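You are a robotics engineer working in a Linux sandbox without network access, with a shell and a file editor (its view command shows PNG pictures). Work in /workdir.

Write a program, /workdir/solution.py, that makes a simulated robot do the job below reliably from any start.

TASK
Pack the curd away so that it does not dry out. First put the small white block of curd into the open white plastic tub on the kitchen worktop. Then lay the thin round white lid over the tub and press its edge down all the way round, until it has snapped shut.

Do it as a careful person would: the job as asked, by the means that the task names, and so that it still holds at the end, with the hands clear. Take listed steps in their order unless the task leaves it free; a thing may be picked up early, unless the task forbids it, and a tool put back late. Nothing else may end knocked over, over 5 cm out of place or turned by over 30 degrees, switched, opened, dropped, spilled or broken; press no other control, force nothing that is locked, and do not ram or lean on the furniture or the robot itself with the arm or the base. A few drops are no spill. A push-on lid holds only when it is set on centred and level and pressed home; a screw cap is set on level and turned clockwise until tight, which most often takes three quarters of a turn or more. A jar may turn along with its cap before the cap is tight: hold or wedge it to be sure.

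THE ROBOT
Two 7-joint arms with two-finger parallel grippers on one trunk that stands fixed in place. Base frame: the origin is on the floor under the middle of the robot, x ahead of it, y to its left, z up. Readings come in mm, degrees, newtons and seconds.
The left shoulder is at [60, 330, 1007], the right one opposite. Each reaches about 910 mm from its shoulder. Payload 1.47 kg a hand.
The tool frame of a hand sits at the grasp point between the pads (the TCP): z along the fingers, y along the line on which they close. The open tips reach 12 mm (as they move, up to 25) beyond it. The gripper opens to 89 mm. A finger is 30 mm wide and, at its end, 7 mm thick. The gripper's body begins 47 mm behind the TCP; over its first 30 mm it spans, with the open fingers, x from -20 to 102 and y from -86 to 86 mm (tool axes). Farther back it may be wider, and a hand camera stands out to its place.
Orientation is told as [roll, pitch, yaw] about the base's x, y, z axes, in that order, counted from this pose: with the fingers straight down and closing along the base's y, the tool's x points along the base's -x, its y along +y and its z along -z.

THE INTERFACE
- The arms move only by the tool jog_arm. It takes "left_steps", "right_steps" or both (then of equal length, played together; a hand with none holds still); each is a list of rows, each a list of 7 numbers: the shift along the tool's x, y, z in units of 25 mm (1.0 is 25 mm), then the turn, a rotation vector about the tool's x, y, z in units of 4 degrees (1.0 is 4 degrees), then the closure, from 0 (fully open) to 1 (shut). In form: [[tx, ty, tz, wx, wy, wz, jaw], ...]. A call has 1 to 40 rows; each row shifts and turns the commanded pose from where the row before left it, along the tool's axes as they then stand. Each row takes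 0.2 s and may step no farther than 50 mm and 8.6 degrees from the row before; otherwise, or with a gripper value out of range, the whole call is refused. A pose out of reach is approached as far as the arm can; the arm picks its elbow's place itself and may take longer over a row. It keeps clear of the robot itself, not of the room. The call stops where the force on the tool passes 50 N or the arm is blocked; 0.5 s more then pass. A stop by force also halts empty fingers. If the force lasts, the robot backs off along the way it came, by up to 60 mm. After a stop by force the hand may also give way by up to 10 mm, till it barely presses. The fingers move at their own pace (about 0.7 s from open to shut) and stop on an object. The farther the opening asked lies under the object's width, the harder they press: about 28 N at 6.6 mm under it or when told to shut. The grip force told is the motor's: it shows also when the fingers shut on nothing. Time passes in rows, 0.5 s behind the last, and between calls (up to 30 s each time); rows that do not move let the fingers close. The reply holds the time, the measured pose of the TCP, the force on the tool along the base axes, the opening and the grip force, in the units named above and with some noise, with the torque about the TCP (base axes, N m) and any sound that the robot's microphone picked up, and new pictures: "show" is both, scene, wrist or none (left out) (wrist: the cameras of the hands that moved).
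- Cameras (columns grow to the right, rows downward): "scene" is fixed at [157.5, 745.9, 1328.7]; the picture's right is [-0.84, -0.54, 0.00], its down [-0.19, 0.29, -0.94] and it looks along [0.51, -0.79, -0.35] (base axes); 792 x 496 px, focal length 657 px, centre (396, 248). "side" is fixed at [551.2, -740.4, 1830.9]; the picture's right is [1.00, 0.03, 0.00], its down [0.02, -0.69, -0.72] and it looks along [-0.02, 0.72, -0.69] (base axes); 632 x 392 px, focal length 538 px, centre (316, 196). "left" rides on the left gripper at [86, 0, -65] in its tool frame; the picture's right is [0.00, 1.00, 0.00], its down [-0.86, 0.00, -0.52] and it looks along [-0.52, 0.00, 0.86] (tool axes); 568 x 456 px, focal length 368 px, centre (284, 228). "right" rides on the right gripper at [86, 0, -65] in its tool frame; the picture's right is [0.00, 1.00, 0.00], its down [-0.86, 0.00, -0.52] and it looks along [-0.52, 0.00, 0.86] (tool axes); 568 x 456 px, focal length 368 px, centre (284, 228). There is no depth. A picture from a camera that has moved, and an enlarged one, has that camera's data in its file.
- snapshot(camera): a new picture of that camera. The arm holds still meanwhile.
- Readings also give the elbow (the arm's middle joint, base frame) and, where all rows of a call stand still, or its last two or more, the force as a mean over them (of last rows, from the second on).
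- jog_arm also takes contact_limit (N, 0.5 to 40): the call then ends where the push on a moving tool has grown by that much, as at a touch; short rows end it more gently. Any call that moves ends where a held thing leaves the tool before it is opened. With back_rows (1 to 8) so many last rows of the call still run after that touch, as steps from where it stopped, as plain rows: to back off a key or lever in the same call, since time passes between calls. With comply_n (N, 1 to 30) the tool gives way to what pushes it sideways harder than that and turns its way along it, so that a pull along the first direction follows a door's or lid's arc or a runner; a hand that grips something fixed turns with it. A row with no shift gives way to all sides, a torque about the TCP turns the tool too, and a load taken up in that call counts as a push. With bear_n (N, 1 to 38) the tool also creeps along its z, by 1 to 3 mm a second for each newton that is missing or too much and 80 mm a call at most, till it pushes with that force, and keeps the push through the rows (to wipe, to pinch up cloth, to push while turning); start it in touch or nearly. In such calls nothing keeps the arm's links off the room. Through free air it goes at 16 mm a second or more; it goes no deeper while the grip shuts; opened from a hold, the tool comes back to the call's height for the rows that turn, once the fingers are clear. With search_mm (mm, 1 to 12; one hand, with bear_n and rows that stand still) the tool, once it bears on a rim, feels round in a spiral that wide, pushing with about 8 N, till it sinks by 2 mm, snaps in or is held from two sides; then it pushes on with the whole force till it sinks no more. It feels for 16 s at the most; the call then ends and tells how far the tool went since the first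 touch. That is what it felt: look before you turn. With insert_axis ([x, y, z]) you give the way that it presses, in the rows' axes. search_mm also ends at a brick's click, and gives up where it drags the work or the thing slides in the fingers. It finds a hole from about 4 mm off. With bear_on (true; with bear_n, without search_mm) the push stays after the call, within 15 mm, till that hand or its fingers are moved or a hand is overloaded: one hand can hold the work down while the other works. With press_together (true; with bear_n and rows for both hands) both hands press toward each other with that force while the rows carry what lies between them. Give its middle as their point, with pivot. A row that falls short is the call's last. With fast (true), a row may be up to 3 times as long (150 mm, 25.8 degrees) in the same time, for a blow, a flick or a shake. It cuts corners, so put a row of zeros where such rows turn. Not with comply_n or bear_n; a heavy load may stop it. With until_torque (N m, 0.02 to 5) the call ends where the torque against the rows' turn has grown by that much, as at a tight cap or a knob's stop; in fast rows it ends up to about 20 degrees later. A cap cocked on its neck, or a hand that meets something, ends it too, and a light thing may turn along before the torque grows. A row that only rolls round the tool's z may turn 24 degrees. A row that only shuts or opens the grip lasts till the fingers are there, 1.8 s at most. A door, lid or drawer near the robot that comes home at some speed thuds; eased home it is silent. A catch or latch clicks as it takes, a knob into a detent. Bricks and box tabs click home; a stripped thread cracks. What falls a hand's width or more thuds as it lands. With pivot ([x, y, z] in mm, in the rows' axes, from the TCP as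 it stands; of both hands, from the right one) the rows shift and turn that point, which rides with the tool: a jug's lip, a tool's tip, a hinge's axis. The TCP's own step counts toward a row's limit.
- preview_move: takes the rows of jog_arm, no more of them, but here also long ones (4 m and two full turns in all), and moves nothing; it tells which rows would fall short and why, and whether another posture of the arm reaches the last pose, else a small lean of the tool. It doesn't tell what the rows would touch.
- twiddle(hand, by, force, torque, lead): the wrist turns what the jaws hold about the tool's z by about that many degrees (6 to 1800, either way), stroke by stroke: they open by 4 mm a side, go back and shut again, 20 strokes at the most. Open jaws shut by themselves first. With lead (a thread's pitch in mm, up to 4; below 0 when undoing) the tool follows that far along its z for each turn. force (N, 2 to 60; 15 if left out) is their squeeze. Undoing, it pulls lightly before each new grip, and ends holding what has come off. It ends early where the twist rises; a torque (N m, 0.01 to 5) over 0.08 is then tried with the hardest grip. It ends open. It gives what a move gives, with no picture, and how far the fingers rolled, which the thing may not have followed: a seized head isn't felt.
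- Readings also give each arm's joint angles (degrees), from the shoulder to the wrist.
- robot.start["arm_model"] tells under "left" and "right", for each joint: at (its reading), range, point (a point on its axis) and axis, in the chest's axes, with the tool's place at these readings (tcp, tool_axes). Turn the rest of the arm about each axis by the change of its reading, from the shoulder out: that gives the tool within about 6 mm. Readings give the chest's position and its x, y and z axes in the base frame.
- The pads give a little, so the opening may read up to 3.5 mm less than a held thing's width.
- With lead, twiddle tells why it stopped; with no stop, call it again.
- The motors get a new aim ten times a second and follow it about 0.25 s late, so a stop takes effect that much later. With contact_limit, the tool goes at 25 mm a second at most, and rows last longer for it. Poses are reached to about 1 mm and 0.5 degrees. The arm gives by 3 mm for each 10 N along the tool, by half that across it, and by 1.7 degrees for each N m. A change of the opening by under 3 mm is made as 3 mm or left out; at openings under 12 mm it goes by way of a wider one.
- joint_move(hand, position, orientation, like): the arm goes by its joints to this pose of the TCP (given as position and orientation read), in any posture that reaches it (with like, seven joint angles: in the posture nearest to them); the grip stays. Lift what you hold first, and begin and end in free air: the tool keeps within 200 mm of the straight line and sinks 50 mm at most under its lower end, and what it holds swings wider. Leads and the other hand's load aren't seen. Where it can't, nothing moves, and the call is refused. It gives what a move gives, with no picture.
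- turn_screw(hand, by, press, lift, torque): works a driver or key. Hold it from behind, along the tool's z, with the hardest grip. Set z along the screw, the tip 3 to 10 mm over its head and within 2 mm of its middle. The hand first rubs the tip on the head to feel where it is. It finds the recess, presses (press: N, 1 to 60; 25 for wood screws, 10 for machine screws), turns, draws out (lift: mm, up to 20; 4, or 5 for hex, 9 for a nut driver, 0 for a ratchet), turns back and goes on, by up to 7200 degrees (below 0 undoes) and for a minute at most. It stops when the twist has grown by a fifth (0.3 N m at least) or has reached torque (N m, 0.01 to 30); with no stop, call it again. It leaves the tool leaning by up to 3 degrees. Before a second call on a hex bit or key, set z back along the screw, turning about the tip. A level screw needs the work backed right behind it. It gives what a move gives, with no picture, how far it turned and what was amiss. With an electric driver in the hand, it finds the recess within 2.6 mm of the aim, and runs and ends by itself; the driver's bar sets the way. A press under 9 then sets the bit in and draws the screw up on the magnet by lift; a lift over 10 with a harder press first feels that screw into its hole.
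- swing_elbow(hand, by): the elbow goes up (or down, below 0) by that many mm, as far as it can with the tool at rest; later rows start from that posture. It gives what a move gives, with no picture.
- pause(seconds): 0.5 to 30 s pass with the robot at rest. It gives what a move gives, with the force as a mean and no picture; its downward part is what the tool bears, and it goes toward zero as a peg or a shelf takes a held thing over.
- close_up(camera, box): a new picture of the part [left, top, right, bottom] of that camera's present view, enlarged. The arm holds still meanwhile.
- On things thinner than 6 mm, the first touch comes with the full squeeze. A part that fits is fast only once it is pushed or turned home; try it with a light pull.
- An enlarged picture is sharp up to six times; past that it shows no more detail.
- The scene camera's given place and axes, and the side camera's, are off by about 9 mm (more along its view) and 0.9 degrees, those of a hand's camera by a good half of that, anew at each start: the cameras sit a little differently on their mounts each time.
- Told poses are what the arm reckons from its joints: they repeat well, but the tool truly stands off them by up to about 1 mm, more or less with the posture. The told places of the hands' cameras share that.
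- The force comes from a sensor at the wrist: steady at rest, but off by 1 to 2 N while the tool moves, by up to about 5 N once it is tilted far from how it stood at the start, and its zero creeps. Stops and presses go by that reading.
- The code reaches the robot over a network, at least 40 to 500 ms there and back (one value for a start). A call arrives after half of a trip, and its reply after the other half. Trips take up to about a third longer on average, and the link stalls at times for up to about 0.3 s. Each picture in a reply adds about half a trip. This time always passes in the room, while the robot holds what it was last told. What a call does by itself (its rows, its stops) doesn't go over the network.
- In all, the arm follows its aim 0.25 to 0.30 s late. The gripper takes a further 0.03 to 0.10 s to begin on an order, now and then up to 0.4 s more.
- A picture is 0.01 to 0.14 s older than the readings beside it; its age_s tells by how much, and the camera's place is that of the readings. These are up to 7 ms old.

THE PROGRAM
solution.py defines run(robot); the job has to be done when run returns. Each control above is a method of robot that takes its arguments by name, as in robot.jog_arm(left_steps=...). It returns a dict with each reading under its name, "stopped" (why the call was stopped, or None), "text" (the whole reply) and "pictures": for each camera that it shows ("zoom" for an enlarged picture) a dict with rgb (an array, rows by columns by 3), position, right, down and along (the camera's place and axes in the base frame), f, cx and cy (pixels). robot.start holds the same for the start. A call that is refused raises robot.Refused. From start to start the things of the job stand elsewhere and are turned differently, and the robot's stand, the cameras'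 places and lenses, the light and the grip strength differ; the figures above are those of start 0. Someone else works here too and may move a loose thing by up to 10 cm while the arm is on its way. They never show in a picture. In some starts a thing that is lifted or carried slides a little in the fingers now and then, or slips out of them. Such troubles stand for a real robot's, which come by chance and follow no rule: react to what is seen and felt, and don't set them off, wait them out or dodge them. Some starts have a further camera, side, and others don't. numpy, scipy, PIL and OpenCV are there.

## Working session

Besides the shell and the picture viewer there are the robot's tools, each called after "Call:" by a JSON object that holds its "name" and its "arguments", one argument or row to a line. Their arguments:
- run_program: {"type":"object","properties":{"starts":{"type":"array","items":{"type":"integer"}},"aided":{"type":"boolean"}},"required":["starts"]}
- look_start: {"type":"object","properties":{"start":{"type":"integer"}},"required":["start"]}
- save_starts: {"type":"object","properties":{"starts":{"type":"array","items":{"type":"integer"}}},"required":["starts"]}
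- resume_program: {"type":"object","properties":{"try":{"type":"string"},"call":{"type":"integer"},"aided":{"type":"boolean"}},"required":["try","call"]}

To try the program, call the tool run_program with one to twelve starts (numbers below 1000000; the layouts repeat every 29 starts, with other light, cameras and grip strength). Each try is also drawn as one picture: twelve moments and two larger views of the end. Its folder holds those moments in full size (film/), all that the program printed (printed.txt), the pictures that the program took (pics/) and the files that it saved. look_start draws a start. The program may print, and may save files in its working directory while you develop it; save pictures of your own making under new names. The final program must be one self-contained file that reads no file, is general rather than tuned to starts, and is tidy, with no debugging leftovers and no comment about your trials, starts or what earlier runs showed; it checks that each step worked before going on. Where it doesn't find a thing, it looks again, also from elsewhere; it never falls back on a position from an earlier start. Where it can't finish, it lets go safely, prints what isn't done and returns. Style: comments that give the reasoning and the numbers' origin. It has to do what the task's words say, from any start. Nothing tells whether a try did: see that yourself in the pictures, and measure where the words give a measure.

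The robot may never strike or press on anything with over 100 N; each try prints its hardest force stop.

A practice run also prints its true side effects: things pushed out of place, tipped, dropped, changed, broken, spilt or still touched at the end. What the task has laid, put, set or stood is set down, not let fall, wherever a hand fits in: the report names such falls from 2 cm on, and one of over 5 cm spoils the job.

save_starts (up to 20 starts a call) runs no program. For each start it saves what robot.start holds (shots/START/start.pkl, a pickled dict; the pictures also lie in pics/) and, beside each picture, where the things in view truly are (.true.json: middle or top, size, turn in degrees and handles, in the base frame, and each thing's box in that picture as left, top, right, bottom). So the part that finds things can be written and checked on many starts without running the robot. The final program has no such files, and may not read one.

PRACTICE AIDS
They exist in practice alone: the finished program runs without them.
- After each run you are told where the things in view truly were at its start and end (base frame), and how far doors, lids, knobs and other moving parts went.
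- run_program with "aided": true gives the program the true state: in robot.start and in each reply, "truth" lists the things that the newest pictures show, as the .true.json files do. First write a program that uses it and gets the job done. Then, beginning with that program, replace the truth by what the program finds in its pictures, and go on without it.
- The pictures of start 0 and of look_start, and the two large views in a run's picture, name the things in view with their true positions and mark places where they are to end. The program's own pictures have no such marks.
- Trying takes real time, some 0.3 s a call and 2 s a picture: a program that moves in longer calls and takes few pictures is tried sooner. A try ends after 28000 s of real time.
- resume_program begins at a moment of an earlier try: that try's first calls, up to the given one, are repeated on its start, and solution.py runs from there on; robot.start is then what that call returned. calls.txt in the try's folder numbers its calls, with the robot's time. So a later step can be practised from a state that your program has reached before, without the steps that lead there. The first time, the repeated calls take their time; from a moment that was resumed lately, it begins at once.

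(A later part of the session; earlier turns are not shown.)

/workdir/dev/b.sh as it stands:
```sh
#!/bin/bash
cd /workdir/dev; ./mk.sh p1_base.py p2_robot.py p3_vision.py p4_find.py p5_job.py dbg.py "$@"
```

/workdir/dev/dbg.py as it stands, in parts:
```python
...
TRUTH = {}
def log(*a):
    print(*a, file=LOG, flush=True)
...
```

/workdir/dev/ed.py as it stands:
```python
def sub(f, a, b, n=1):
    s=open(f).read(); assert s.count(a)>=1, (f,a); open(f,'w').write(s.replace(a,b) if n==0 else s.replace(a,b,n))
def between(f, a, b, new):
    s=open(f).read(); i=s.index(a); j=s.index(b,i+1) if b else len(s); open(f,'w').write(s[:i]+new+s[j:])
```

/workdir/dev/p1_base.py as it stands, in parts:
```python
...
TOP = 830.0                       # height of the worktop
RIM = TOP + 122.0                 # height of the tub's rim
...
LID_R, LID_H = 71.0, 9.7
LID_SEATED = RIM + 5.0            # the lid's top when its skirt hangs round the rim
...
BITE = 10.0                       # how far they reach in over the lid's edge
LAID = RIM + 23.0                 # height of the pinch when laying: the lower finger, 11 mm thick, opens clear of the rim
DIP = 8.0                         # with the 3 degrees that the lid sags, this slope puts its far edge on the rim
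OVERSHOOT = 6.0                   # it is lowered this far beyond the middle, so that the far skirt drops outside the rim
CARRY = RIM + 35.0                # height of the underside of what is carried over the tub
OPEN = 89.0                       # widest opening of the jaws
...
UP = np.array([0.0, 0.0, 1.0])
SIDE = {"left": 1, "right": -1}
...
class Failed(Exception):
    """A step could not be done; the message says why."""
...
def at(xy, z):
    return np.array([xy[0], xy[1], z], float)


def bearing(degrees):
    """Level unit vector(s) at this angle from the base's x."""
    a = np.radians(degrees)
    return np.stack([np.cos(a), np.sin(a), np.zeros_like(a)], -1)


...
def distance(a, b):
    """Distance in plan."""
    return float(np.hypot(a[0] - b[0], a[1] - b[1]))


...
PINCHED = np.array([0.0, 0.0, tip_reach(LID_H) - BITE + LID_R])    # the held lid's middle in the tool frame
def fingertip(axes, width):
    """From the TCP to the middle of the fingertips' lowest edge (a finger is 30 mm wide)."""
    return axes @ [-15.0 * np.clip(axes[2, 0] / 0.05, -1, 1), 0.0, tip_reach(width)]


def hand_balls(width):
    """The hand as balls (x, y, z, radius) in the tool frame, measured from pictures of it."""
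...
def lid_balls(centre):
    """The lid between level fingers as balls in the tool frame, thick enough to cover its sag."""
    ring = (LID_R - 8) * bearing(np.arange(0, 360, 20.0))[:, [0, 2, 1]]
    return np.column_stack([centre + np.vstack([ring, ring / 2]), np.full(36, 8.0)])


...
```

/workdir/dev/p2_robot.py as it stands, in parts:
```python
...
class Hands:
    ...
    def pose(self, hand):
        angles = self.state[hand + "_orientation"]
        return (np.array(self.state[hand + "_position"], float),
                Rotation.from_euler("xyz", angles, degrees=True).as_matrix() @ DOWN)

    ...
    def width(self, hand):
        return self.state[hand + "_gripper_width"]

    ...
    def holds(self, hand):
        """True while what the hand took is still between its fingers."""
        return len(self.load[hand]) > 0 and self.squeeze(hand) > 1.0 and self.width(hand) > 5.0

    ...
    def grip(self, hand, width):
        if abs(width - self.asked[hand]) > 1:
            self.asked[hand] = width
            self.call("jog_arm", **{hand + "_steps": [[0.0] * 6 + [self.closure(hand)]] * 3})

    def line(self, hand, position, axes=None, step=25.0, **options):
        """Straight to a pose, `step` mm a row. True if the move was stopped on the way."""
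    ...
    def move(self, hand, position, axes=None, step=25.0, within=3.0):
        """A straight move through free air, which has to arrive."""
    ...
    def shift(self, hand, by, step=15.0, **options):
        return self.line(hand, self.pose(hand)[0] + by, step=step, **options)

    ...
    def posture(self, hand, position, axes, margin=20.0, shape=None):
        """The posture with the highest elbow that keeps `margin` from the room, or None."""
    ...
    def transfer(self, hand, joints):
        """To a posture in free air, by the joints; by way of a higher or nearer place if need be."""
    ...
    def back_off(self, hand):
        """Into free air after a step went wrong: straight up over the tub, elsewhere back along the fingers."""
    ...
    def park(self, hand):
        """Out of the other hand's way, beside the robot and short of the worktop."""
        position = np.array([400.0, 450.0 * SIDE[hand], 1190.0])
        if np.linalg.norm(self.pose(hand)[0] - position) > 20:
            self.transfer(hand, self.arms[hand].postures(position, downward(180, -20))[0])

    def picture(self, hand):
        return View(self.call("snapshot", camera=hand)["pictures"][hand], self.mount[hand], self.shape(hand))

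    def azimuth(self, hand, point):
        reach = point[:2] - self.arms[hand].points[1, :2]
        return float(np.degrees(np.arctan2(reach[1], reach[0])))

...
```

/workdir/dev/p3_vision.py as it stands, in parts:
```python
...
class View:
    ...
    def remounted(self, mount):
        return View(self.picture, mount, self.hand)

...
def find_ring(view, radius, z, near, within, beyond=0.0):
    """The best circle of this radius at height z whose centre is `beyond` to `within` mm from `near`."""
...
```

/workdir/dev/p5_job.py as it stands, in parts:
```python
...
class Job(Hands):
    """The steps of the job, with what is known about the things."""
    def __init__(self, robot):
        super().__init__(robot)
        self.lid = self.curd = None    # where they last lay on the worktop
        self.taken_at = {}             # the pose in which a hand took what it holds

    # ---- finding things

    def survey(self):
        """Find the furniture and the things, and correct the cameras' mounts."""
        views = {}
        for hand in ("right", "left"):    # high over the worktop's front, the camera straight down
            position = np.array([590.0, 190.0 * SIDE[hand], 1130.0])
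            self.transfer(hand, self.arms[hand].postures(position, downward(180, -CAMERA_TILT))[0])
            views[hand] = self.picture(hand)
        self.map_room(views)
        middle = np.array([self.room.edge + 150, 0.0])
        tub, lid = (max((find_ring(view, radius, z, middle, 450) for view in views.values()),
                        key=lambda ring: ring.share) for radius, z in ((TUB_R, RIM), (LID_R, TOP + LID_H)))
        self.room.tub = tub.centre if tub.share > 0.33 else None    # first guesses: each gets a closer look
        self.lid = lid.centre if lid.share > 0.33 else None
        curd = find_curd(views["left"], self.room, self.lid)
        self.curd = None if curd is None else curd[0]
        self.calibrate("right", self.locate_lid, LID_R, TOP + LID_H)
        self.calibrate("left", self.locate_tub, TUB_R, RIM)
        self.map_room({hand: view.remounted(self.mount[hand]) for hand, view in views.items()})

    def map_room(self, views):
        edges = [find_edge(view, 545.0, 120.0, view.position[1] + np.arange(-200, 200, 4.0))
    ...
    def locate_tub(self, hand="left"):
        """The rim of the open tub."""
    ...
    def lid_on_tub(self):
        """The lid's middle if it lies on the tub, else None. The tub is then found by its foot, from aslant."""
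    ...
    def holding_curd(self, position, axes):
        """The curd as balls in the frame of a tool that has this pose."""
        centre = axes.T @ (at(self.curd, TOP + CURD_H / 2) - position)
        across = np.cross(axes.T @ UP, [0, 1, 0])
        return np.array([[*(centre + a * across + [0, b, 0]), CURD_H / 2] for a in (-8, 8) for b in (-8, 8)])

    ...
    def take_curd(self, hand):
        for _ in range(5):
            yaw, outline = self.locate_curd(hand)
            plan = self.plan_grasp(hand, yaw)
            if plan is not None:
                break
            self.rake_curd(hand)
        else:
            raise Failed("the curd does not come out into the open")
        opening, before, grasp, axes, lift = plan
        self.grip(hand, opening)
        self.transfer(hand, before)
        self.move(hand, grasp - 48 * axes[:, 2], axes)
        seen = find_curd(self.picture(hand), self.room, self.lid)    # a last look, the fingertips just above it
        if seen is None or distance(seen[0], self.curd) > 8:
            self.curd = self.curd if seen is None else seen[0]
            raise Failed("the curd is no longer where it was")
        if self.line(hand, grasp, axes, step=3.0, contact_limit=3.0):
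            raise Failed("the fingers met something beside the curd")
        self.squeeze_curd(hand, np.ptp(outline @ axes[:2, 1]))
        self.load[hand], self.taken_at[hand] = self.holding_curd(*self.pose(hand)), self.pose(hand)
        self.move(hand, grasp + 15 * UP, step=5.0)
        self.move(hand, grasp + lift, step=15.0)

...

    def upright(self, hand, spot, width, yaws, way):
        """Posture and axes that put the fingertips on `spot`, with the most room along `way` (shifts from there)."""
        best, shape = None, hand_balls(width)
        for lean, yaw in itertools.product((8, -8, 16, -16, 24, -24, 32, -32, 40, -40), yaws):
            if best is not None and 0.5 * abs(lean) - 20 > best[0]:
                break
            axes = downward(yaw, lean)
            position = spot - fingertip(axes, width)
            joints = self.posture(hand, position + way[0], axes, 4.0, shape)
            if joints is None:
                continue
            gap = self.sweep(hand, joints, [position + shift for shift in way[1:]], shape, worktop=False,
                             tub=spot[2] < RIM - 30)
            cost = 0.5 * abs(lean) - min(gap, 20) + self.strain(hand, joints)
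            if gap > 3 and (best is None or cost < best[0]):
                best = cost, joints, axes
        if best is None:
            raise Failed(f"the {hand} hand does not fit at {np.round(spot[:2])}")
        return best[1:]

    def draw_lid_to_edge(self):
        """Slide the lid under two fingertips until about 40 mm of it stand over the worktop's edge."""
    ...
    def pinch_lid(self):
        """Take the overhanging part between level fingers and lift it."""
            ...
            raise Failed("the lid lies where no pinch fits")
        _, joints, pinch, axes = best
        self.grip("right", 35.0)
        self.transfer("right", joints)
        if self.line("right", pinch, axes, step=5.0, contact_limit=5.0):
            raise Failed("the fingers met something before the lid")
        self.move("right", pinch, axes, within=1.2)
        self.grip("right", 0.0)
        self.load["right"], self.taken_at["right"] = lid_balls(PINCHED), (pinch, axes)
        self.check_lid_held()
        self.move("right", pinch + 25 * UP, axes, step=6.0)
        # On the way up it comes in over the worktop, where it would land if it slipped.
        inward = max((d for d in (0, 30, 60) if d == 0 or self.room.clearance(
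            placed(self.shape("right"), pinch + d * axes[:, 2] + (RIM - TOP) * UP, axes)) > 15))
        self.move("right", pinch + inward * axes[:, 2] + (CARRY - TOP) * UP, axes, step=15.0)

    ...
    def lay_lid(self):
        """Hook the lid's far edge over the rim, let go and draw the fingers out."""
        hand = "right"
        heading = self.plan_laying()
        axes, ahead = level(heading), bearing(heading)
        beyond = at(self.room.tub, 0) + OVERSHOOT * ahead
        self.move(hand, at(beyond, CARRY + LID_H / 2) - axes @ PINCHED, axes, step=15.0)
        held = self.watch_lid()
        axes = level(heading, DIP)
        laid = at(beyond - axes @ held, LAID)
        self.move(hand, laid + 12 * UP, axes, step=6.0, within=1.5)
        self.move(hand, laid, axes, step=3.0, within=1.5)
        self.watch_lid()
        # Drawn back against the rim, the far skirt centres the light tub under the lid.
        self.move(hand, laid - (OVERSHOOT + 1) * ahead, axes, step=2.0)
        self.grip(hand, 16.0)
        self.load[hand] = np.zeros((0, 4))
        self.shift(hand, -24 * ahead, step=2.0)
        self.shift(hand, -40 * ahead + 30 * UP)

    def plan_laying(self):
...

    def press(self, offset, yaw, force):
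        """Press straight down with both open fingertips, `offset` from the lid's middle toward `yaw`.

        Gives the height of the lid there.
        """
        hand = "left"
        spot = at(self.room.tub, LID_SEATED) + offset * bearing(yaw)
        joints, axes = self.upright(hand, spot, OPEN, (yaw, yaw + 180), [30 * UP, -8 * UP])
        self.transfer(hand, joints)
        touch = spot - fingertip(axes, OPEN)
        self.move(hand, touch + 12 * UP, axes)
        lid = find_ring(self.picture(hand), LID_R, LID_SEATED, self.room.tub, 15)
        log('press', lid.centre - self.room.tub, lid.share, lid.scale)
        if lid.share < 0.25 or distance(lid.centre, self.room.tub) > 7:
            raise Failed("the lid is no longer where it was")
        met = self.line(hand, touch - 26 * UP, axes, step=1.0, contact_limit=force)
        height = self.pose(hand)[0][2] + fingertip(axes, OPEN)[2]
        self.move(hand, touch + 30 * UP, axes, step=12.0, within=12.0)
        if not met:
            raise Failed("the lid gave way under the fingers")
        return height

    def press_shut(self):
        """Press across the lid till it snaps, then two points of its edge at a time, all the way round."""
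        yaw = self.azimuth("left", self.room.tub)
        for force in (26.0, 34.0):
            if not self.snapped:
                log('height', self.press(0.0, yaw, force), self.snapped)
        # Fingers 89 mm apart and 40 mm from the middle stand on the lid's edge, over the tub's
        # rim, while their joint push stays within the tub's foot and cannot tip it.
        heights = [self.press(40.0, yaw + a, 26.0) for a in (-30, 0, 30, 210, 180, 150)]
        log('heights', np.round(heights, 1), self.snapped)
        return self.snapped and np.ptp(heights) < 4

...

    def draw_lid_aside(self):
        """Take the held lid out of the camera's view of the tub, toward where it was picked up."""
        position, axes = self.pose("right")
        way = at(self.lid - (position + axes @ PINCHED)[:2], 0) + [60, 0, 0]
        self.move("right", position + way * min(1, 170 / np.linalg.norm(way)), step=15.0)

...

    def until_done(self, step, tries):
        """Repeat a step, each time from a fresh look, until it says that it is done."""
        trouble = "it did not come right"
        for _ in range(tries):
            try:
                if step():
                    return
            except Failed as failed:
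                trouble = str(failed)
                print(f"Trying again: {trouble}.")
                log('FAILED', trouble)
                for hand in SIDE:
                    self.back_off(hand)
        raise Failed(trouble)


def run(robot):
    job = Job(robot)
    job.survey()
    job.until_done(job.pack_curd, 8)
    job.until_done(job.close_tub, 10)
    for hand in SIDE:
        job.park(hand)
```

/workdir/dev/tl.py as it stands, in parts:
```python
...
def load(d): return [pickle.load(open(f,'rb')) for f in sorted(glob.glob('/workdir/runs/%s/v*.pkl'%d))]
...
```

Call:
{"name": "resume_program", "arguments": {
  "try": "027_start6",
  "call": 97,
  "aided": true
}}

```text
start 6: the program ran to its end; ended at 173 s after 10 calls; force stops 0; side effects: none; picture: runs/029_start6/film.png
truly, at the start (base frame, mm): curd block middle [701.0, 295.0, 850.0], turned 91.0 degrees; cream tub middle [686.0, 129.0, 891.0], turned 82.0 degrees; stereo tuning knob middle [777.0, 278.0, 1020.0], turned to 0.0 degrees (shut 0.0, open 270.0); cream tub cap middle [630.0, -100.0, 835.0], turned 180.0 degrees; stereo volume knob middle [778.0, 373.0, 1020.0], turned to 0.0 degrees (shut 0.0, open 240.0)
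truly, at the end (base frame, mm): cream tub middle [683.0, 129.0, 891.0], turned 82.0 degrees; cream tub cap middle [683.0, 129.0, 952.0], turned 179.0 degrees; stereo tuning knob middle [777.0, 278.0, 1020.0], turned to 0.0 degrees (shut 0.0, open 270.0); far cassette flap middle [781.0, 308.0, 911.0], turned to -0.0 degrees (shut 0.0, open 38.0); stereo volume knob middle [778.0, 373.0, 1020.0], turned to 0.0 degrees (shut 0.0, open 240.0); stereo middle [919.0, 373.0, 998.0], turned -90.0 degrees; middle kitchen drawer middle [708.0, 210.0, 725.0], slid to 0.0 (shut 0.0, open 343.0); near cassette flap middle [781.0, 438.0, 911.0], turned to -0.0 degrees (shut 0.0, open 38.0); stereo power knob middle [777.0, 468.0, 1020.0], turned to 0.0 degrees (shut 0.0, open 70.0); glue bottle middle [880.0, 423.0, 1215.0], turned 180.0 degrees
truly, parts that move: stereo tuning knob turns from 0 (shut) to 270 (open) degrees: 0 at the start, 0 to 0 on the way, 0 at the end; stereo volume knob turns from 0 (shut) to 240 (open) degrees: 0 at the start, 0 to 0 on the way, 0 at the end; far cassette flap turns from 0 (shut) to 38 (open) degrees: -0 at the start, -0 to -0 on the way, -0 at the end; stereo power knob turns from 0 (shut) to 70 (open) degrees: 0 at the start, 0 to 0 on the way, 0 at the end; near cassette flap turns from 0 (shut) to 38 (open) degrees: -0 at the start, -0 to -0 on the way, -0 at the end; middle kitchen drawer slides from 0 (shut) to 343 (open) mm: 0 at the start, 0 to 0 on the way, 0 at the end; far kitchen drawer slides from 0 (shut) to 343 (open) mm: 0 at the start, 0 to 0 on the way, 0 at the end
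0 [740.1 129.6 998.8] [-0.2, 0.6, 1.6] [685.0, 129.0, 956.0] 4 180.0 [684.0, 129.0] 0 82.0 False
touch [740.8 129.  985.3] [-0.4, 0.6, 2.5] [685.0, 129.0, 956.0] 4 180.0 [684.0, 129.0] 0 82.0 False
957.1426367293069
-2 [739.  128.6 984.9] [-0.3, 0.3, 2.3] [684.0, 129.0, 952.0] 0 179.0 [684.0, 129.0] 0 82.0 False
-2 [736.5 129.2 984.8] [0.3, 0.9, 2.5] [684.0, 129.0, 952.0] 0 179.0 [684.0, 129.0] 0 82.0 False
-2 [734.9 129.  984.8] [0.1, 0.5, 3.4] [683.0, 129.0, 952.0] 0 179.0 [683.0, 129.0] 0 82.0 False
-2 [732.9 128.6 984.9] [-0.5, 0.8, 2.2] [683.0, 129.0, 952.0] 0 179.0 [683.0, 129.0] 0 82.0 False
up [ 732.5  129.  1024.7] [-0.4, 0.1, 1.9] [683.0, 129.0, 952.0] 0 179.0 [683.0, 129.0] 0 82.0 False
```

```bash
cd /workdir/dev
cat > /tmp/p.py <<'EOF'
import sys; sys.path.insert(0,'/workdir/dev')
from ed import *
f='/workdir/dev/p1_base.py'
between(f,'LAID = RIM','OVERSHOOT',
'''LAID = RIM + 25.0                 # height of the pinch when laying: the lower finger, up to 15 mm thick, clears the rim
DIP = 9.0                         # from that height, this slope puts the lid's far edge down on the rim
''')
f='/workdir/dev/p5_job.py'
sub(f,'''    def upright(self, hand, spot, width, yaws, way):
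        """Posture and axes that put the fingertips on `spot`, with the most room along `way` (shifts from there)."""
        best, shape = None, hand_balls(width)
        for lean, yaw in itertools.product((8, -8, 16, -16, 24, -24, 32, -32, 40, -40), yaws):
''','''    def upright(self, hand, spot, width, yaws, way):
        """Posture and axes that put the fingertips on `spot`, with the most room along `way` (shifts from there).

        Narrow fingers lean a little, so that they touch with one known edge; open ones may stand flat.
        """
        best, shape = None, hand_balls(width)
        leans = (0,) * (width == OPEN) + (8, -8, 16, -16, 24, -24, 32, -32, 40, -40)
        for lean, yaw in itertools.product(leans, yaws):
''')
sub(f,'''        self.move(hand, laid - (OVERSHOOT + 1) * ahead, axes, step=2.0)
        self.grip(hand, 16.0)
        self.load[hand] = np.zeros((0, 4))
        self.shift(hand, -24 * ahead, step=2.0)
        self.shift(hand, -40 * ahead + 30 * UP)
''','''        self.move(hand, laid - (OVERSHOOT + 3) * ahead, axes, step=2.0)
        self.grip(hand, 15.0)
        self.load[hand] = np.zeros((0, 4))
        self.shift(hand, -40 * ahead, step=10.0)
        self.shift(hand, -25 * ahead + 30 * UP)
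''')
between(f,'    def press(self, offset','    def draw_lid_aside','''    def touch_lid(self, offset, yaw, width, then=None):
        """Feel the lid's height with the left fingertips, `offset` from the tub's axis toward `yaw`.

        `then` is what the hand does while it is down.
        """
        hand = "left"
        spot = at(self.room.tub, LID_SEATED) + offset * bearing(yaw)
        yaws = (yaw, yaw + 180) if width == OPEN else self.azimuth(hand, spot) + np.array([180, 135, 225, 90, 270, 0])
        joints, axes = self.upright(hand, spot, width, yaws, [30 * UP, -8 * UP])
        self.grip(hand, width)
        self.transfer(hand, joints)
        touch = spot - fingertip(axes, width)
        self.move(hand, touch + 14 * UP, axes)
        if not self.line(hand, touch - 8 * UP, axes, step=1.0, contact_limit=2.0):
            raise Failed("the fingers did not meet the lid")
        height = self.pose(hand)[0][2] + fingertip(axes, width)[2]
        log('touch', offset, yaw, height)
        if then is not None:
            then()
        self.move(hand, touch + 35 * UP, axes, step=12.0, within=12.0)
        return height

    def seat_lid(self, lid):
        """One try at making the lid's skirt drop all round the rim. True if it has.

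        The skirt has under 1 mm of play. Any farther off, it hangs outside the rim on one side and
        lies on it, 5 mm higher, on the other. Held down lightly on the low side and drawn toward
        the middle, the lid catches the rim there and the other side falls into place.
        """
        off = lid - self.room.tub
        if np.linalg.norm(off) < 4:    # too little for the camera to tell the side
            if self.touch_lid(0.0, 0.0, 20.0) < LID_SEATED + 2:
                return True
            heights = [self.touch_lid(48.0, yaw, 20.0) for yaw in (0, 90, 180, 270)]
            off = np.array([heights[2] - heights[0], heights[3] - heights[1]])
            off *= 1.0 / (np.linalg.norm(off) + 1e-6)
        low = np.degrees(np.arctan2(off[1], off[0]))
        pull = -min(2 * np.linalg.norm(off) + 6, 30) * bearing(low)    # the fingers slip by about half the way
        self.touch_lid(48.0, low, 20.0, lambda: self.shift("left", pull, step=1.0, bear_n=2.5))
        return False

    def press(self, offset, yaw, force):
        """Press with both open fingertips, once the camera has seen that the lid is under them."""
        def bear_down():
            lid = find_ring(self.picture("left"), LID_R, LID_SEATED, self.room.tub, 20)
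            log('press', lid.centre - self.room.tub, lid.share, lid.scale, 'true', np.array(TRUTH['cream tub cap']['centre'][:2]) - self.room.tub if TRUTH else '')
            if lid.share < 0.2 or distance(lid.centre, self.room.tub) > 10:
                raise Failed("the lid is no longer where it was")
            self.shift("left", -24 * UP, step=1.0, contact_limit=force)
            if self.state["left_contact_force"][2] < force / 2:
                raise Failed("the lid gave way under the fingers")
        return self.touch_lid(offset, yaw, OPEN, bear_down)

    def press_shut(self):
        """Press across the lid, then two points of its edge at a time, all the way round. True once it is shut."""
        for force in (26.0, 34.0):    # it snaps at about 20 N; a push on one side alone would only rock it
            if not self.snapped:
                self.press(0.0, self.azimuth("left", self.room.tub), force)
        if not self.snapped:
            raise Failed("the lid does not snap")
        # Fingers 89 mm apart and 40 mm from the middle stand on the lid's edge, over the tub's
        # rim, while their joint push stays within the tub's foot and cannot tip it.
        while self.unpressed:
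            if self.press(40.0, self.unpressed[0], 26.0) > LID_SEATED + 2:
                raise Failed("the lid's edge stood up")
            self.unpressed.pop(0)
        return True

    def close_tub(self):
        """One try at the second step, from whatever state the lid is in. True once it is shut."""
        if self.holds("right"):
            self.draw_lid_aside()
            self.locate_tub()
            self.lay_lid()
        lid = self.lid_on_tub()
        if lid is None:
            self.locate_tub()
            self.draw_lid_to_edge()
            self.locate_tub()
            self.pinch_lid()
            self.lay_lid()
            return False
        return (self.snapped or self.seat_lid(lid)) and self.press_shut()

''')
sub(f,'''        self.taken_at = {}             # the pose in which a hand took what it holds
''','''        self.taken_at = {}             # the pose in which a hand took what it holds
        self.unpressed = [-30, 0, 30, 210, 180, 150]    # the sides of the lid whose edge is still to be pressed
''')
sub(f,'job.until_done(job.close_tub, 10)','job.until_done(job.close_tub, 16)')
EOF
python3 /tmp/p.py; ./b.sh; python3 - <<'EOF'
import pickle
L=pickle.load(open('/workdir/dev/L.pkl','rb'))
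print(type(L)); 
for k in (L if not isinstance(L,dict) else L.items()):
    print(str(k)[:230])
EOF
```

```text
<class 'dict'>
(0, {'curd': [677.0, 315.0], 'yaw': -87.0, 'tub': [632.0, 72.0], 'lid': None, 'crate': None, 'knob': None, 'stereo': None, 'jar': None})
(1, {'curd': [745.0, 194.0], 'yaw': 2.0, 'tub': [642.0, -3.0], 'lid': None, 'crate': [635.0, 597.0], 'knob': None, 'stereo': None, 'jar': [610.0, 507.0]})
(2, {'curd': [569.0, 349.0], 'yaw': -48.0, 'tub': [638.0, 61.0], 'lid': None, 'crate': None, 'knob': None, 'stereo': None, 'jar': None})
(3, {'curd': [619.0, 267.0], 'yaw': 180.0, 'tub': [648.0, 125.0], 'lid': None, 'crate': None, 'knob': None, 'stereo': None, 'jar': None})
(4, {'curd': [648.0, 327.0], 'yaw': 108.0, 'tub': [605.0, 157.0], 'lid': None, 'crate': None, 'knob': None, 'stereo': None, 'jar': [610.0, 648.0]})
(5, {'curd': [820.0, 85.0], 'yaw': -23.0, 'tub': [575.0, 26.0], 'lid': None, 'crate': None, 'knob': None, 'stereo': None, 'jar': None})
(6, {'curd': [701.0, 295.0], 'yaw': 91.0, 'tub': [686.0, 129.0], 'lid': [630.0, -100.0], 'crate': None, 'knob': [778.0, 373.0], 'stereo': None, 'jar': None})
(7, {'curd': [662.0, 349.0], 'yaw': -4.0, 'tub': [612.0, 57.0], 'lid': None, 'crate': None, 'knob': None, 'stereo': None, 'jar': None})
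(8, {'curd': [677.0, 315.0], 'yaw': 38.0, 'tub': [661.0, 103.0], 'lid': None, 'crate': None, 'knob': None, 'stereo': None, 'jar': [610.0, 521.0]})
(9, {'curd': [791.0, 43.0], 'yaw': -168.0, 'tub': [603.0, 77.0], 'lid': None, 'crate': None, 'knob': None, 'stereo': None, 'jar': None})
(10, {'curd': [734.0, 174.0], 'yaw': -174.0, 'tub': [747.0, -57.0], 'lid': [680.0, -300.0], 'crate': [685.0, 481.0], 'knob': None, 'stereo': None, 'jar': None})
(11, {'curd': [654.0, 239.0], 'yaw': 59.0, 'tub': [602.0, 22.0], 'lid': [630.0, -200.0], 'crate': None, 'knob': [777.0, 241.0], 'stereo': None, 'jar': [610.0, 461.0]})
(12, {'curd': [585.0, 365.0], 'yaw': 127.0, 'tub': [670.0, 122.0], 'lid': [630.0, -100.0], 'crate': None, 'knob': None, 'stereo': None, 'jar': None})
(13, {'curd': [557.0, 356.0], 'yaw': 105.0, 'tub': [656.0, 111.0], 'lid': None, 'crate': None, 'knob': None, 'stereo': None, 'jar': None})
(14, {'curd': [628.0, 113.0], 'yaw': -68.0, 'tub': [626.0, -28.0], 'lid': None, 'crate': None, 'knob': [777.0, 169.0], 'stereo': None, 'jar': None})
(15, {'curd': [791.0, 89.0], 'yaw': -37.0, 'tub': [633.0, 80.0], 'lid': None, 'crate': None, 'knob': None, 'stereo': None, 'jar': None})
(16, {'curd': [712.0, 261.0], 'yaw': 171.0, 'tub': [701.0, 24.0], 'lid': None, 'crate': None, 'knob': None, 'stereo': None, 'jar': None})
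(17, {'curd': [719.0, 370.0], 'yaw': -168.0, 'tub': [676.0, 33.0], 'lid': [630.0, -150.0], 'crate': None, 'knob': None, 'stereo': None, 'jar': None})
(18, {'curd': [740.0, 283.0], 'yaw': -176.0, 'tub': [611.0, 156.0], 'lid': None, 'crate': None, 'knob': None, 'stereo': None, 'jar': None})
(19, {'curd': [682.0, 324.0], 'yaw': 53.0, 'tub': [669.0, 157.0], 'lid': None, 'crate': None, 'knob': None, 'stereo': None, 'jar': None})
(20, {'curd': [707.0, 321.0], 'yaw': 149.0, 'tub': [821.0, 145.0], 'lid': None, 'crate': None, 'knob': None, 'stereo': None, 'jar': None})
(21, {'curd': [638.0, 276.0], 'yaw': -101.0, 'tub': [640.0, 50.0], 'lid': None, 'crate': None, 'knob': None, 'stereo': None, 'jar': None})
(22, {'curd': [604.0, 265.0], 'yaw': -160.0, 'tub': [677.0, 33.0], 'lid': [630.0, -250.0], 'crate': None, 'knob': None, 'stereo': None, 'jar': None})
(23, {'curd': [554.0, 315.0], 'yaw': 37.0, 'tub': [650.0, 158.0], 'lid': None, 'crate': None, 'knob': None, 'stereo': None, 'jar': None})
(24, {'curd': [695.0, 307.0], 'yaw': 100.0, 'tub': [712.0, 11.0], 'lid': [630.0, -150.0], 'crate': None, 'knob': None, 'stereo': None, 'jar': None})
(25, {'curd': [749.0, 269.0], 'yaw': -62.0, 'tub': [728.0, 44.0], 'lid': None, 'crate': None, 'knob': None, 'stereo': None, 'jar': None})
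(26, {'curd': [628.0, 374.0], 'yaw': 35.0, 'tub': [641.0, 146.0], 'lid': [630.0, -150.0], 'crate': None, 'knob': None, 'stereo': None, 'jar': None})
(27, {'curd': [699.0, 347.0], 'yaw': -103.0, 'tub': [670.0, 139.0], 'lid': None, 'crate': None, 'knob': None, 'stereo': None, 'jar': None})
(28, {'curd': [742.0, 340.0], 'yaw': -165.0, 'tub': [664.0, 207.0], 'lid': None, 'crate': None, 'knob': None, 'stereo': None, 'jar': None})
```

```bash
cd /workdir/dev; cat > /tmp/p.py <<'EOF'
import sys; sys.path.insert(0,'/workdir/dev')
from ed import *
f='/workdir/dev/p5_job.py'
sub(f,'''        self.map_room({hand: view.remounted(self.mount[hand]) for hand, view in views.items()})
''','''        self.map_room({hand: view.remounted(self.mount[hand]) for hand, view in views.items()})
        return True
''')
sub(f,'''self.holding_curd(*self.pose(hand)), self.pose(hand)''','''self.holding_curd(*self.pose(hand)), (grasp, axes, lift)''')
sub(f,'''        self.load["right"], self.taken_at["right"] = lid_balls(PINCHED), (pinch, axes)
''','''        self.load["right"], self.taken_at["right"] = lid_balls(PINCHED), (pinch, axes, (CARRY - TOP) * UP)
''')
sub(f,'''# the pose in which a hand took what it holds''','''# the pose in which a hand took what it holds, and the lift from there''')
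sub(f,'''all the way round. True once it is shut."""''','''all the way round."""''')
sub(f,'''            self.unpressed.pop(0)
        return True
''','''            self.unpressed.pop(0)
''')
sub(f,'''        return (self.snapped or self.seat_lid(lid)) and self.press_shut()
''','''        if not self.unpressed:
            return distance(lid, self.room.tub) < 5
        if self.snapped or self.seat_lid(lid):
            self.press_shut()
        return False
''')
between(f,'    def until_done',None,'''    def until_done(self, step, tries):
        """Repeat a step, each time from a fresh look, until it says that it is done."""
        trouble = "it did not come right"
        for _ in range(tries):
            try:
                if step():
                    return
            except (Failed, self.robot.Refused) as failed:
                trouble = str(failed)
                print(f"Trying again: {trouble}.")
                log('FAILED', trouble)
                for hand in SIDE:
                    self.back_off(hand)
        raise Failed(trouble)

    def put_back(self, hand):
        """Set what a hand still holds down where it was taken."""
        position, axes, lift = self.taken_at[hand]
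        if self.pose(hand)[0][2] > RIM:
            over = self.posture(hand, position + lift, axes, 3.0)
            if over is None:
                raise Failed("there is no way back to where it lay")
            self.transfer(hand, over)
        if not self.line(hand, position + 15 * UP, axes, step=5.0, contact_limit=3.0):
            self.line(hand, position, axes, step=2.0, contact_limit=3.0)
        self.grip(hand, self.width(hand) + 20)
        self.shift(hand, -70 * axes[:, 2])

    def stand_clear(self):
        for hand in SIDE:
            try:
                if self.holds(hand):
                    self.put_back(hand)
                self.park(hand)
            except (Failed, self.robot.Refused) as failed:
                print(f"The {hand} hand stays where it is: {failed}.")


def run(robot):
    job = Job(robot)
    steps = [("find the things", job.survey, 3),
             ("put the curd into the tub", job.pack_curd, 9),
             ("lay the lid on and press it shut", job.close_tub, 18)]
    try:
        while steps:
            job.until_done(*steps[0][1:])
            steps.pop(0)
        print("The curd is in the tub; the lid has snapped shut and is pressed down all the way round.")
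    except (Failed, robot.Refused) as failed:
        print(f"Not done: {'; '.join(name for name, _, _ in steps)}. The last trouble: {failed}.")
    job.stand_clear()
''')
EOF
python3 /tmp/p.py; ./b.sh
```

```text
(no output)
```

Call:
{"name": "run_program", "arguments": {
  "starts": [0,1,5,9],
  "aided": true
}}

```text
start 0: the program ran to its end; ended at 635 s after 284 calls; force stops 0; side effects: none; picture: runs/030_start0/film.png
truly, at the start (base frame, mm): curd block middle [677.0, 315.0, 850.0], turned -87.0 degrees; cream tub middle [632.0, 72.0, 891.0], turned -109.0 degrees
truly, at the end (base frame, mm): curd block middle [668.0, 60.0, 854.0], turned 66.0 degrees; cream tub middle [640.0, 66.0, 891.0], turned -110.0 degrees; honey jar lid middle [610.0, 595.0, 936.0], turned -120.0 degrees; honey jar middle [610.0, 595.0, 883.0], turned -120.0 degrees; stereo power knob middle [777.0, 470.0, 1020.0], turned to 0.0 degrees (shut 0.0, open 70.0); stereo volume knob middle [778.0, 375.0, 1020.0], turned to 0.0 degrees (shut 0.0, open 240.0); stereo tuning knob middle [777.0, 280.0, 1020.0], turned to 0.0 degrees (shut 0.0, open 270.0)
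truly, parts that move: far kitchen drawer slides from 0 (shut) to 343 (open) mm: 0 at the start, 0 to 0 on the way, 0 at the end; stereo tuning knob turns from 0 (shut) to 270 (open) degrees: 0 at the start, 0 to 0 on the way, 0 at the end; stereo volume knob turns from 0 (shut) to 240 (open) degrees: 0 at the start, 0 to 0 on the way, 0 at the end; far cassette flap turns from 0 (shut) to 38 (open) degrees: -0 at the start, -0 to -0 on the way, -0 at the end; stereo power knob turns from 0 (shut) to 70 (open) degrees: 0 at the start, 0 to 0 on the way, 0 at the end; near cassette flap turns from 0 (shut) to 38 (open) degrees: -0 at the start, -0 to -0 on the way, -0 at the end; middle kitchen drawer slides from 0 (shut) to 343 (open) mm: 0 at the start, 0 to 0 on the way, 0 at the end; near kitchen drawer slides from 0 (shut) to 343 (open) mm: 0 at the start, 0 to 0 on the way, 0 at the end
Trying again: the left arm was stopped on its way.
Trying again: the lid gave way under the fingers.
Trying again: the lid gave way under the fingers.
Trying again: the lid gave way under the fingers.
Trying again: the lid gave way under the fingers.
Trying again: the lid gave way under the fingers.
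Trying again: the lid gave way under the fingers.
Trying again: the lid gave way under the fingers.
Trying again: the lid gave way under the fingers.
Trying again: the lid gave way under the fingers.
Trying again: the lid gave way under the fingers.
Trying again: the lid gave way under the fingers.
Trying again: the lid gave way under the fingers.
Trying again: the lid gave way under the fingers.
Trying again: the lid gave way under the fingers.
Trying again: the lid gave way under the fingers.
Trying again: the lid gave way under the fingers.
Trying again: the lid gave way under the fingers.
Not done: lay the lid on and press it shut. The last trouble: the lid gave way under the fingers.

start 1: the program ran to its end; ended at 118 s after 59 calls; force stops 0; side effects: none; picture: runs/030_start1/film.png
truly, at the start (base frame, mm): curd block middle [745.0, 194.0, 850.0], turned 2.0 degrees; cream tub middle [642.0, -3.0, 891.0], turned -147.0 degrees; honey jar lid middle [610.0, 507.0, 936.0], turned -120.0 degrees; honey jar middle [610.0, 507.0, 883.0], turned -120.0 degrees; low crate middle [635.0, 597.0, 915.0], turned -90.0 degrees
truly, at the end (base frame, mm): curd block middle [745.0, 194.0, 850.0], turned 2.0 degrees; cream tub middle [642.0, -3.0, 891.0], turned -147.0 degrees; honey jar lid middle [610.0, 507.0, 936.0], turned -120.0 degrees; honey jar middle [610.0, 507.0, 883.0], turned -120.0 degrees; stereo power knob middle [777.0, 382.0, 1020.0], turned to 0.0 degrees (shut 0.0, open 70.0); low crate middle [635.0, 597.0, 915.0], turned -90.0 degrees; stereo volume knob middle [778.0, 287.0, 1020.0], turned to 0.0 degrees (shut 0.0, open 240.0)
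truly, parts that move: far kitchen drawer slides from 0 (shut) to 343 (open) mm: 0 at the start, 0 to 0 on the way, 0 at the end; stereo tuning knob turns from 0 (shut) to 270 (open) degrees: 0 at the start, 0 to 0 on the way, 0 at the end; stereo volume knob turns from 0 (shut) to 240 (open) degrees: 0 at the start, 0 to 0 on the way, 0 at the end; stereo power knob turns from 0 (shut) to 70 (open) degrees: 0 at the start, 0 to 0 on the way, 0 at the end; far cassette flap turns from 0 (shut) to 38 (open) degrees: -0 at the start, -0 to -0 on the way, -0 at the end; near cassette flap turns from 0 (shut) to 38 (open) degrees: -0 at the start, -0 to -0 on the way, -0 at the end; middle kitchen drawer slides from 0 (shut) to 343 (open) mm: 0 at the start, 0 to 0 on the way, 0 at the end
Trying again: the curd lies where neither a grasp nor a push fits.
Trying again: the curd lies where neither a grasp nor a push fits.
Trying again: the curd lies where neither a grasp nor a push fits.
Trying again: the curd lies where neither a grasp nor a push fits.
Trying again: the curd lies where neither a grasp nor a push fits.
Trying again: the curd lies where neither a grasp nor a push fits.
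Trying again: the curd lies where neither a grasp nor a push fits.
Trying again: the curd lies where neither a grasp nor a push fits.
Trying again: the curd lies where neither a grasp nor a push fits.
Not done: put the curd into the tub; lay the lid on and press it shut. The last trouble: the curd lies where neither a grasp nor a push fits.

start 5: the program ran to its end; ended at 158 s after 106 calls; force stops 0; side effects: none; picture: runs/030_start5/film.png
truly, at the start (base frame, mm): curd block middle [820.0, 85.0, 850.0], turned -23.0 degrees; cream tub middle [575.0, 26.0, 891.0], turned 180.0 degrees
truly, at the end (base frame, mm): curd block middle [820.0, 85.0, 850.0], turned -23.0 degrees; cream tub middle [575.0, 26.0, 891.0], turned 180.0 degrees; honey jar lid middle [610.0, 504.0, 936.0], turned -120.0 degrees; honey jar middle [610.0, 504.0, 883.0], turned -120.0 degrees; low crate middle [635.0, 594.0, 915.0], turned -90.0 degrees; stereo power knob middle [777.0, 379.0, 1020.0], turned to 0.0 degrees (shut 0.0, open 70.0); stereo volume knob middle [778.0, 284.0, 1020.0], turned to 0.0 degrees (shut 0.0, open 240.0)
truly, parts that move: stereo tuning knob turns from 0 (shut) to 270 (open) degrees: 0 at the start, 0 to 0 on the way, 0 at the end; far kitchen drawer slides from 0 (shut) to 343 (open) mm: 0 at the start, 0 to 0 on the way, 0 at the end; stereo volume knob turns from 0 (shut) to 240 (open) degrees: 0 at the start, 0 to 0 on the way, 0 at the end; stereo power knob turns from 0 (shut) to 70 (open) degrees: 0 at the start, 0 to 0 on the way, 0 at the end; far cassette flap turns from 0 (shut) to 38 (open) degrees: -0 at the start, -0 to -0 on the way, -0 at the end; near cassette flap turns from 0 (shut) to 38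 (open) degrees: -0 at the start, -0 to -0 on the way, -0 at the end; middle kitchen drawer slides from 0 (shut) to 343 (open) mm: 0 at the start, 0 to 0 on the way, 0 at the end
Trying again: the curd is no longer where it was.
Trying again: the curd is no longer where it was.
Trying again: the curd is no longer where it was.
Trying again: the curd is no longer where it was.
Trying again: the curd is no longer where it was.
Trying again: the curd is no longer where it was.
Trying again: the curd is no longer where it was.
Trying again: the curd is no longer where it was.
Trying again: the curd is no longer where it was.
Not done: put the curd into the tub; lay the lid on and press it shut. The last trouble: the curd is no longer where it was.

start 9: the program ran to its end; ended at 90 s after 60 calls; force stops 0; side effects: none; picture: runs/030_start9/film.png
truly, at the start (base frame, mm): curd block middle [791.0, 43.0, 850.0], turned -168.0 degrees; cream tub middle [603.0, 77.0, 891.0], turned 9.0 degrees
truly, at the end (base frame, mm): curd block middle [791.0, 43.0, 850.0], turned -168.0 degrees; cream tub middle [603.0, 77.0, 891.0], turned 9.0 degrees; honey jar lid middle [610.0, 452.0, 936.0], turned -120.0 degrees; honey jar middle [610.0, 452.0, 883.0], turned -120.0 degrees; low crate middle [635.0, 542.0, 915.0], turned -90.0 degrees; stereo power knob middle [777.0, 327.0, 1020.0], turned to 0.0 degrees (shut 0.0, open 70.0)
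truly, parts that move: stereo tuning knob turns from 0 (shut) to 270 (open) degrees: 0 at the start, 0 to 0 on the way, 0 at the end; far kitchen drawer slides from 0 (shut) to 343 (open) mm: 0 at the start, 0 to 0 on the way, 0 at the end; stereo volume knob turns from 0 (shut) to 240 (open) degrees: 0 at the start, 0 to 0 on the way, 0 at the end; stereo power knob turns from 0 (shut) to 70 (open) degrees: 0 at the start, 0 to 0 on the way, 0 at the end; far cassette flap turns from 0 (shut) to 38 (open) degrees: -0 at the start, -0 to -0 on the way, -0 at the end; near cassette flap turns from 0 (shut) to 38 (open) degrees: -0 at the start, -0 to -0 on the way, -0 at the end; middle kitchen drawer slides from 0 (shut) to 343 (open) mm: 0 at the start, 0 to 0 on the way, 0 at the end
Trying again: the curd lies where neither a grasp nor a push fits.
Trying again: the curd lies where neither a grasp nor a push fits.
Trying again: the curd lies where neither a grasp nor a push fits.
Trying again: the curd lies where neither a grasp nor a push fits.
Trying again: the curd lies where neither a grasp nor a push fits.
Trying again: the curd lies where neither a grasp nor a push fits.
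Trying again: the curd lies where neither a grasp nor a push fits.
Trying again: the curd lies where neither a grasp nor a push fits.
Trying again: the curd lies where neither a grasp nor a push fits.
Not done: put the curd into the tub; lay the lid on and press it shut. The last trouble: the curd lies where neither a grasp nor a push fits.
```

```bash
cd /workdir/dev; grep -n FAILED ../runs/030_start0/log.txt | head -3; grep -B6 -A6 -m1 "FAILED" ../runs/030_start0/log.txt | cut -c1-330; echo; grep -A12 -m1 "^press" ../runs/030_start0/log.txt | cut -c1-260
```

```text
58:FAILED the left arm was stopped on its way
157:FAILED the lid gave way under the fingers
175:FAILED the lid gave way under the fingers
38 take_curd>move>line l t72 p 678.7,312.7,1020.1 o 0.1,-0.4,2.8 F 0.0,-0.5,-1.6 w 47.7 ff 2.4  | ock 677.0,312.0,1006.0 t0 y-89.0 | tub 632.0,72.0,891.0 t0 y-109.0
39 pack_curd>lower_curd>transfer l t74 p 632.8,71.6,1069.8 o 0.0,0.0,2.9 F 0.2,-0.4,-1.3 w 47.7 ff 2.6  | ock 631.0,71.0,1056.0 t0 y-89.0 | tub 632.0,72.0,891.0 t0 y-109.0 | cap 630.0,-100.0,835.0 t0 y180.0
     q 24.4,36.9,-0.2,48.2,0.1,94.9,-152.9 dq 0.3
40 pack_curd>lower_curd>transfer l t76 p 633.7,71.1,1020.6 o 0.0,0.1,2.9 F -0.1,-0.4,-1.5 w 47.1 ff 2.2 STOP | ock 632.0,70.0,1004.0 t6 y-92.0 | tub 632.0,72.0,891.0 t0 y-109.0 | cap 630.0,-100.0,835.0 t0 y180.0
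     q 24.0,33.4,0.4,62.0,-0.2,84.6,-152.8 dq 0.4
   >> ['stopped (left hand): the held thing left the tool; the commanded pose is now the measured one']
FAILED the left arm was stopped on its way
41 locate>look>transfer l t80 p 596.7,87.7,1131.2 o 0.2,31.1,155.8 F -0.6,-0.8,-2.0 w 47.1 ff 2.5  | ock 605.0,84.0,1118.0 t37 y62.0 | tub 632.0,72.0,891.0 t0 y-109.0 | cap 630.0,-100.0,835.0 t0 y180.0
     q 27.8,-1.5,-3.5,103.9,0.0,46.4,0.1 dq 3.5
42 locate>look>picture l t80 p 596.7,87.7,1131.2 o 0.2,31.1,155.8 F -0.6,-0.8,-2.0 w 47.1 ff 2.5  | ock 605.0,83.0,1119.0 t37 y62.0 | tub 632.0,72.0,891.0 t0 y-109.0 | cap 630.0,-100.0,835.0 t0 y180.0
43 pack_curd>lower_curd>transfer l t82 p 643.0,66.7,1023.8 o -0.1,20.2,155.6 F -0.4,-0.9,-1.5 w 47.1 ff 2.1  | ock 649.0,64.0,1009.0 t27 y61.0 | tub 632.0,72.0,891.0 t0 y-109.0 | cap 630.0,-100.0,835.0 t0 y180.0
     q 23.3,16.8,1.2,93.0,-0.6,50.0,0.3 dq 1.2
44 pack_curd>lower_curd>line l t84 p 642.2,66.2,1001.3 o 0.3,19.8,155.7 F -0.3,-0.9,-1.6 w 47.1 ff 1.9  | ock 648.0,63.0,986.0 t26 y61.0 | tub 632.0,72.0,891.0 t0 y-109.0 | cap 630.0,-100.0,835.0 t0 y180.0

press [-0.39155325 -1.63862807] 0.6916666666666667 0.9740644455905406 true [-1.6041933   0.82242158]
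108 bear_down>shift>line l t212 p 633.1,69.5,968.3 o 0.0,0.6,155.6 F -0.7,0.0,2.6 w 88.7 ff 0.5 STOP | ock 658.0,63.0,854.0 t0 y64.0 | tub 631.0,70.0,891.0 t0 y-111.0 | cap 631.0,70.0,951.0 t0 y179.0
   >> ['heard: snap']
FAILED the lid gave way under the fingers
109 back_off>shift>line l t214 p 633.4,70.1,1035.3 o 0.1,0.7,155.6 F 0.2,-0.6,-0.5 w 88.3 ff 0.0  | ock 658.0,63.0,854.0 t0 y64.0 | tub 631.0,70.0,891.0 t0 y-111.0 | cap 631.0,70.0,951.0 t0 y179.0
110 lid_on_tub>look>transfer l t216 p 595.2,86.9,1131.7 o -0.1,31.3,155.5 F -0.3,-1.1,-0.3 w 88.3 ff 0.1  | ock 658.0,63.0,854.0 t0 y64.0 | tub 631.0,70.0,891.0 t0 y-111.0 | cap 631.0,70.0,951.0 t0 y179.0
     q 21.7,-1.7,2.7,104.2,-0.1,46.3,0.0 dq 2.7
111 lid_on_tub>look>picture l t216 p 595.2,86.9,1131.7 o -0.1,31.3,155.5 F -0.3,-1.1,-0.3 w 88.3 ff 0.1  | ock 658.0,63.0,854.0 t0 y64.0 | tub 631.0,70.0,891.0 t0 y-111.0 | cap 631.0,70.0,951.0 t0 y179.0
on tub [ 0.33193363 -0.35233977] 1.0 0.9797517735184818 True
112 lid_on_tub>look>transfer l t219 p 495.4,132.5,1049.9 o 0.1,67.2,155.9 F -1.8,-1.3,0.0 w 88.3 ff 0.0  | ock 658.0,63.0,854.0 t0 y64.0 | tub 631.0,70.0,891.0 t0 y-111.0 | cap 631.0,70.0,951.0 t0 y179.0
     q 25.9,-19.4,-0.7,162.1,2.0,-30.0,-1.5 dq 2.0
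113 lid_on_tub>look>picture l t219 p 495.4,132.5,1049.9 o 0.1,67.2,155.9 F -1.8,-1.3,0.0 w 88.3 ff 0.0  | ock 658.0,63.0,854.0 t0 y64.0 | tub 631.0,70.0,891.0 t0 y-111.0 | cap 631.0,70.0,951.0 t0 y179.0
foot [632.78740371  69.92560659] 0.3333333333333333 lid [631.93612693  69.82523865]
```

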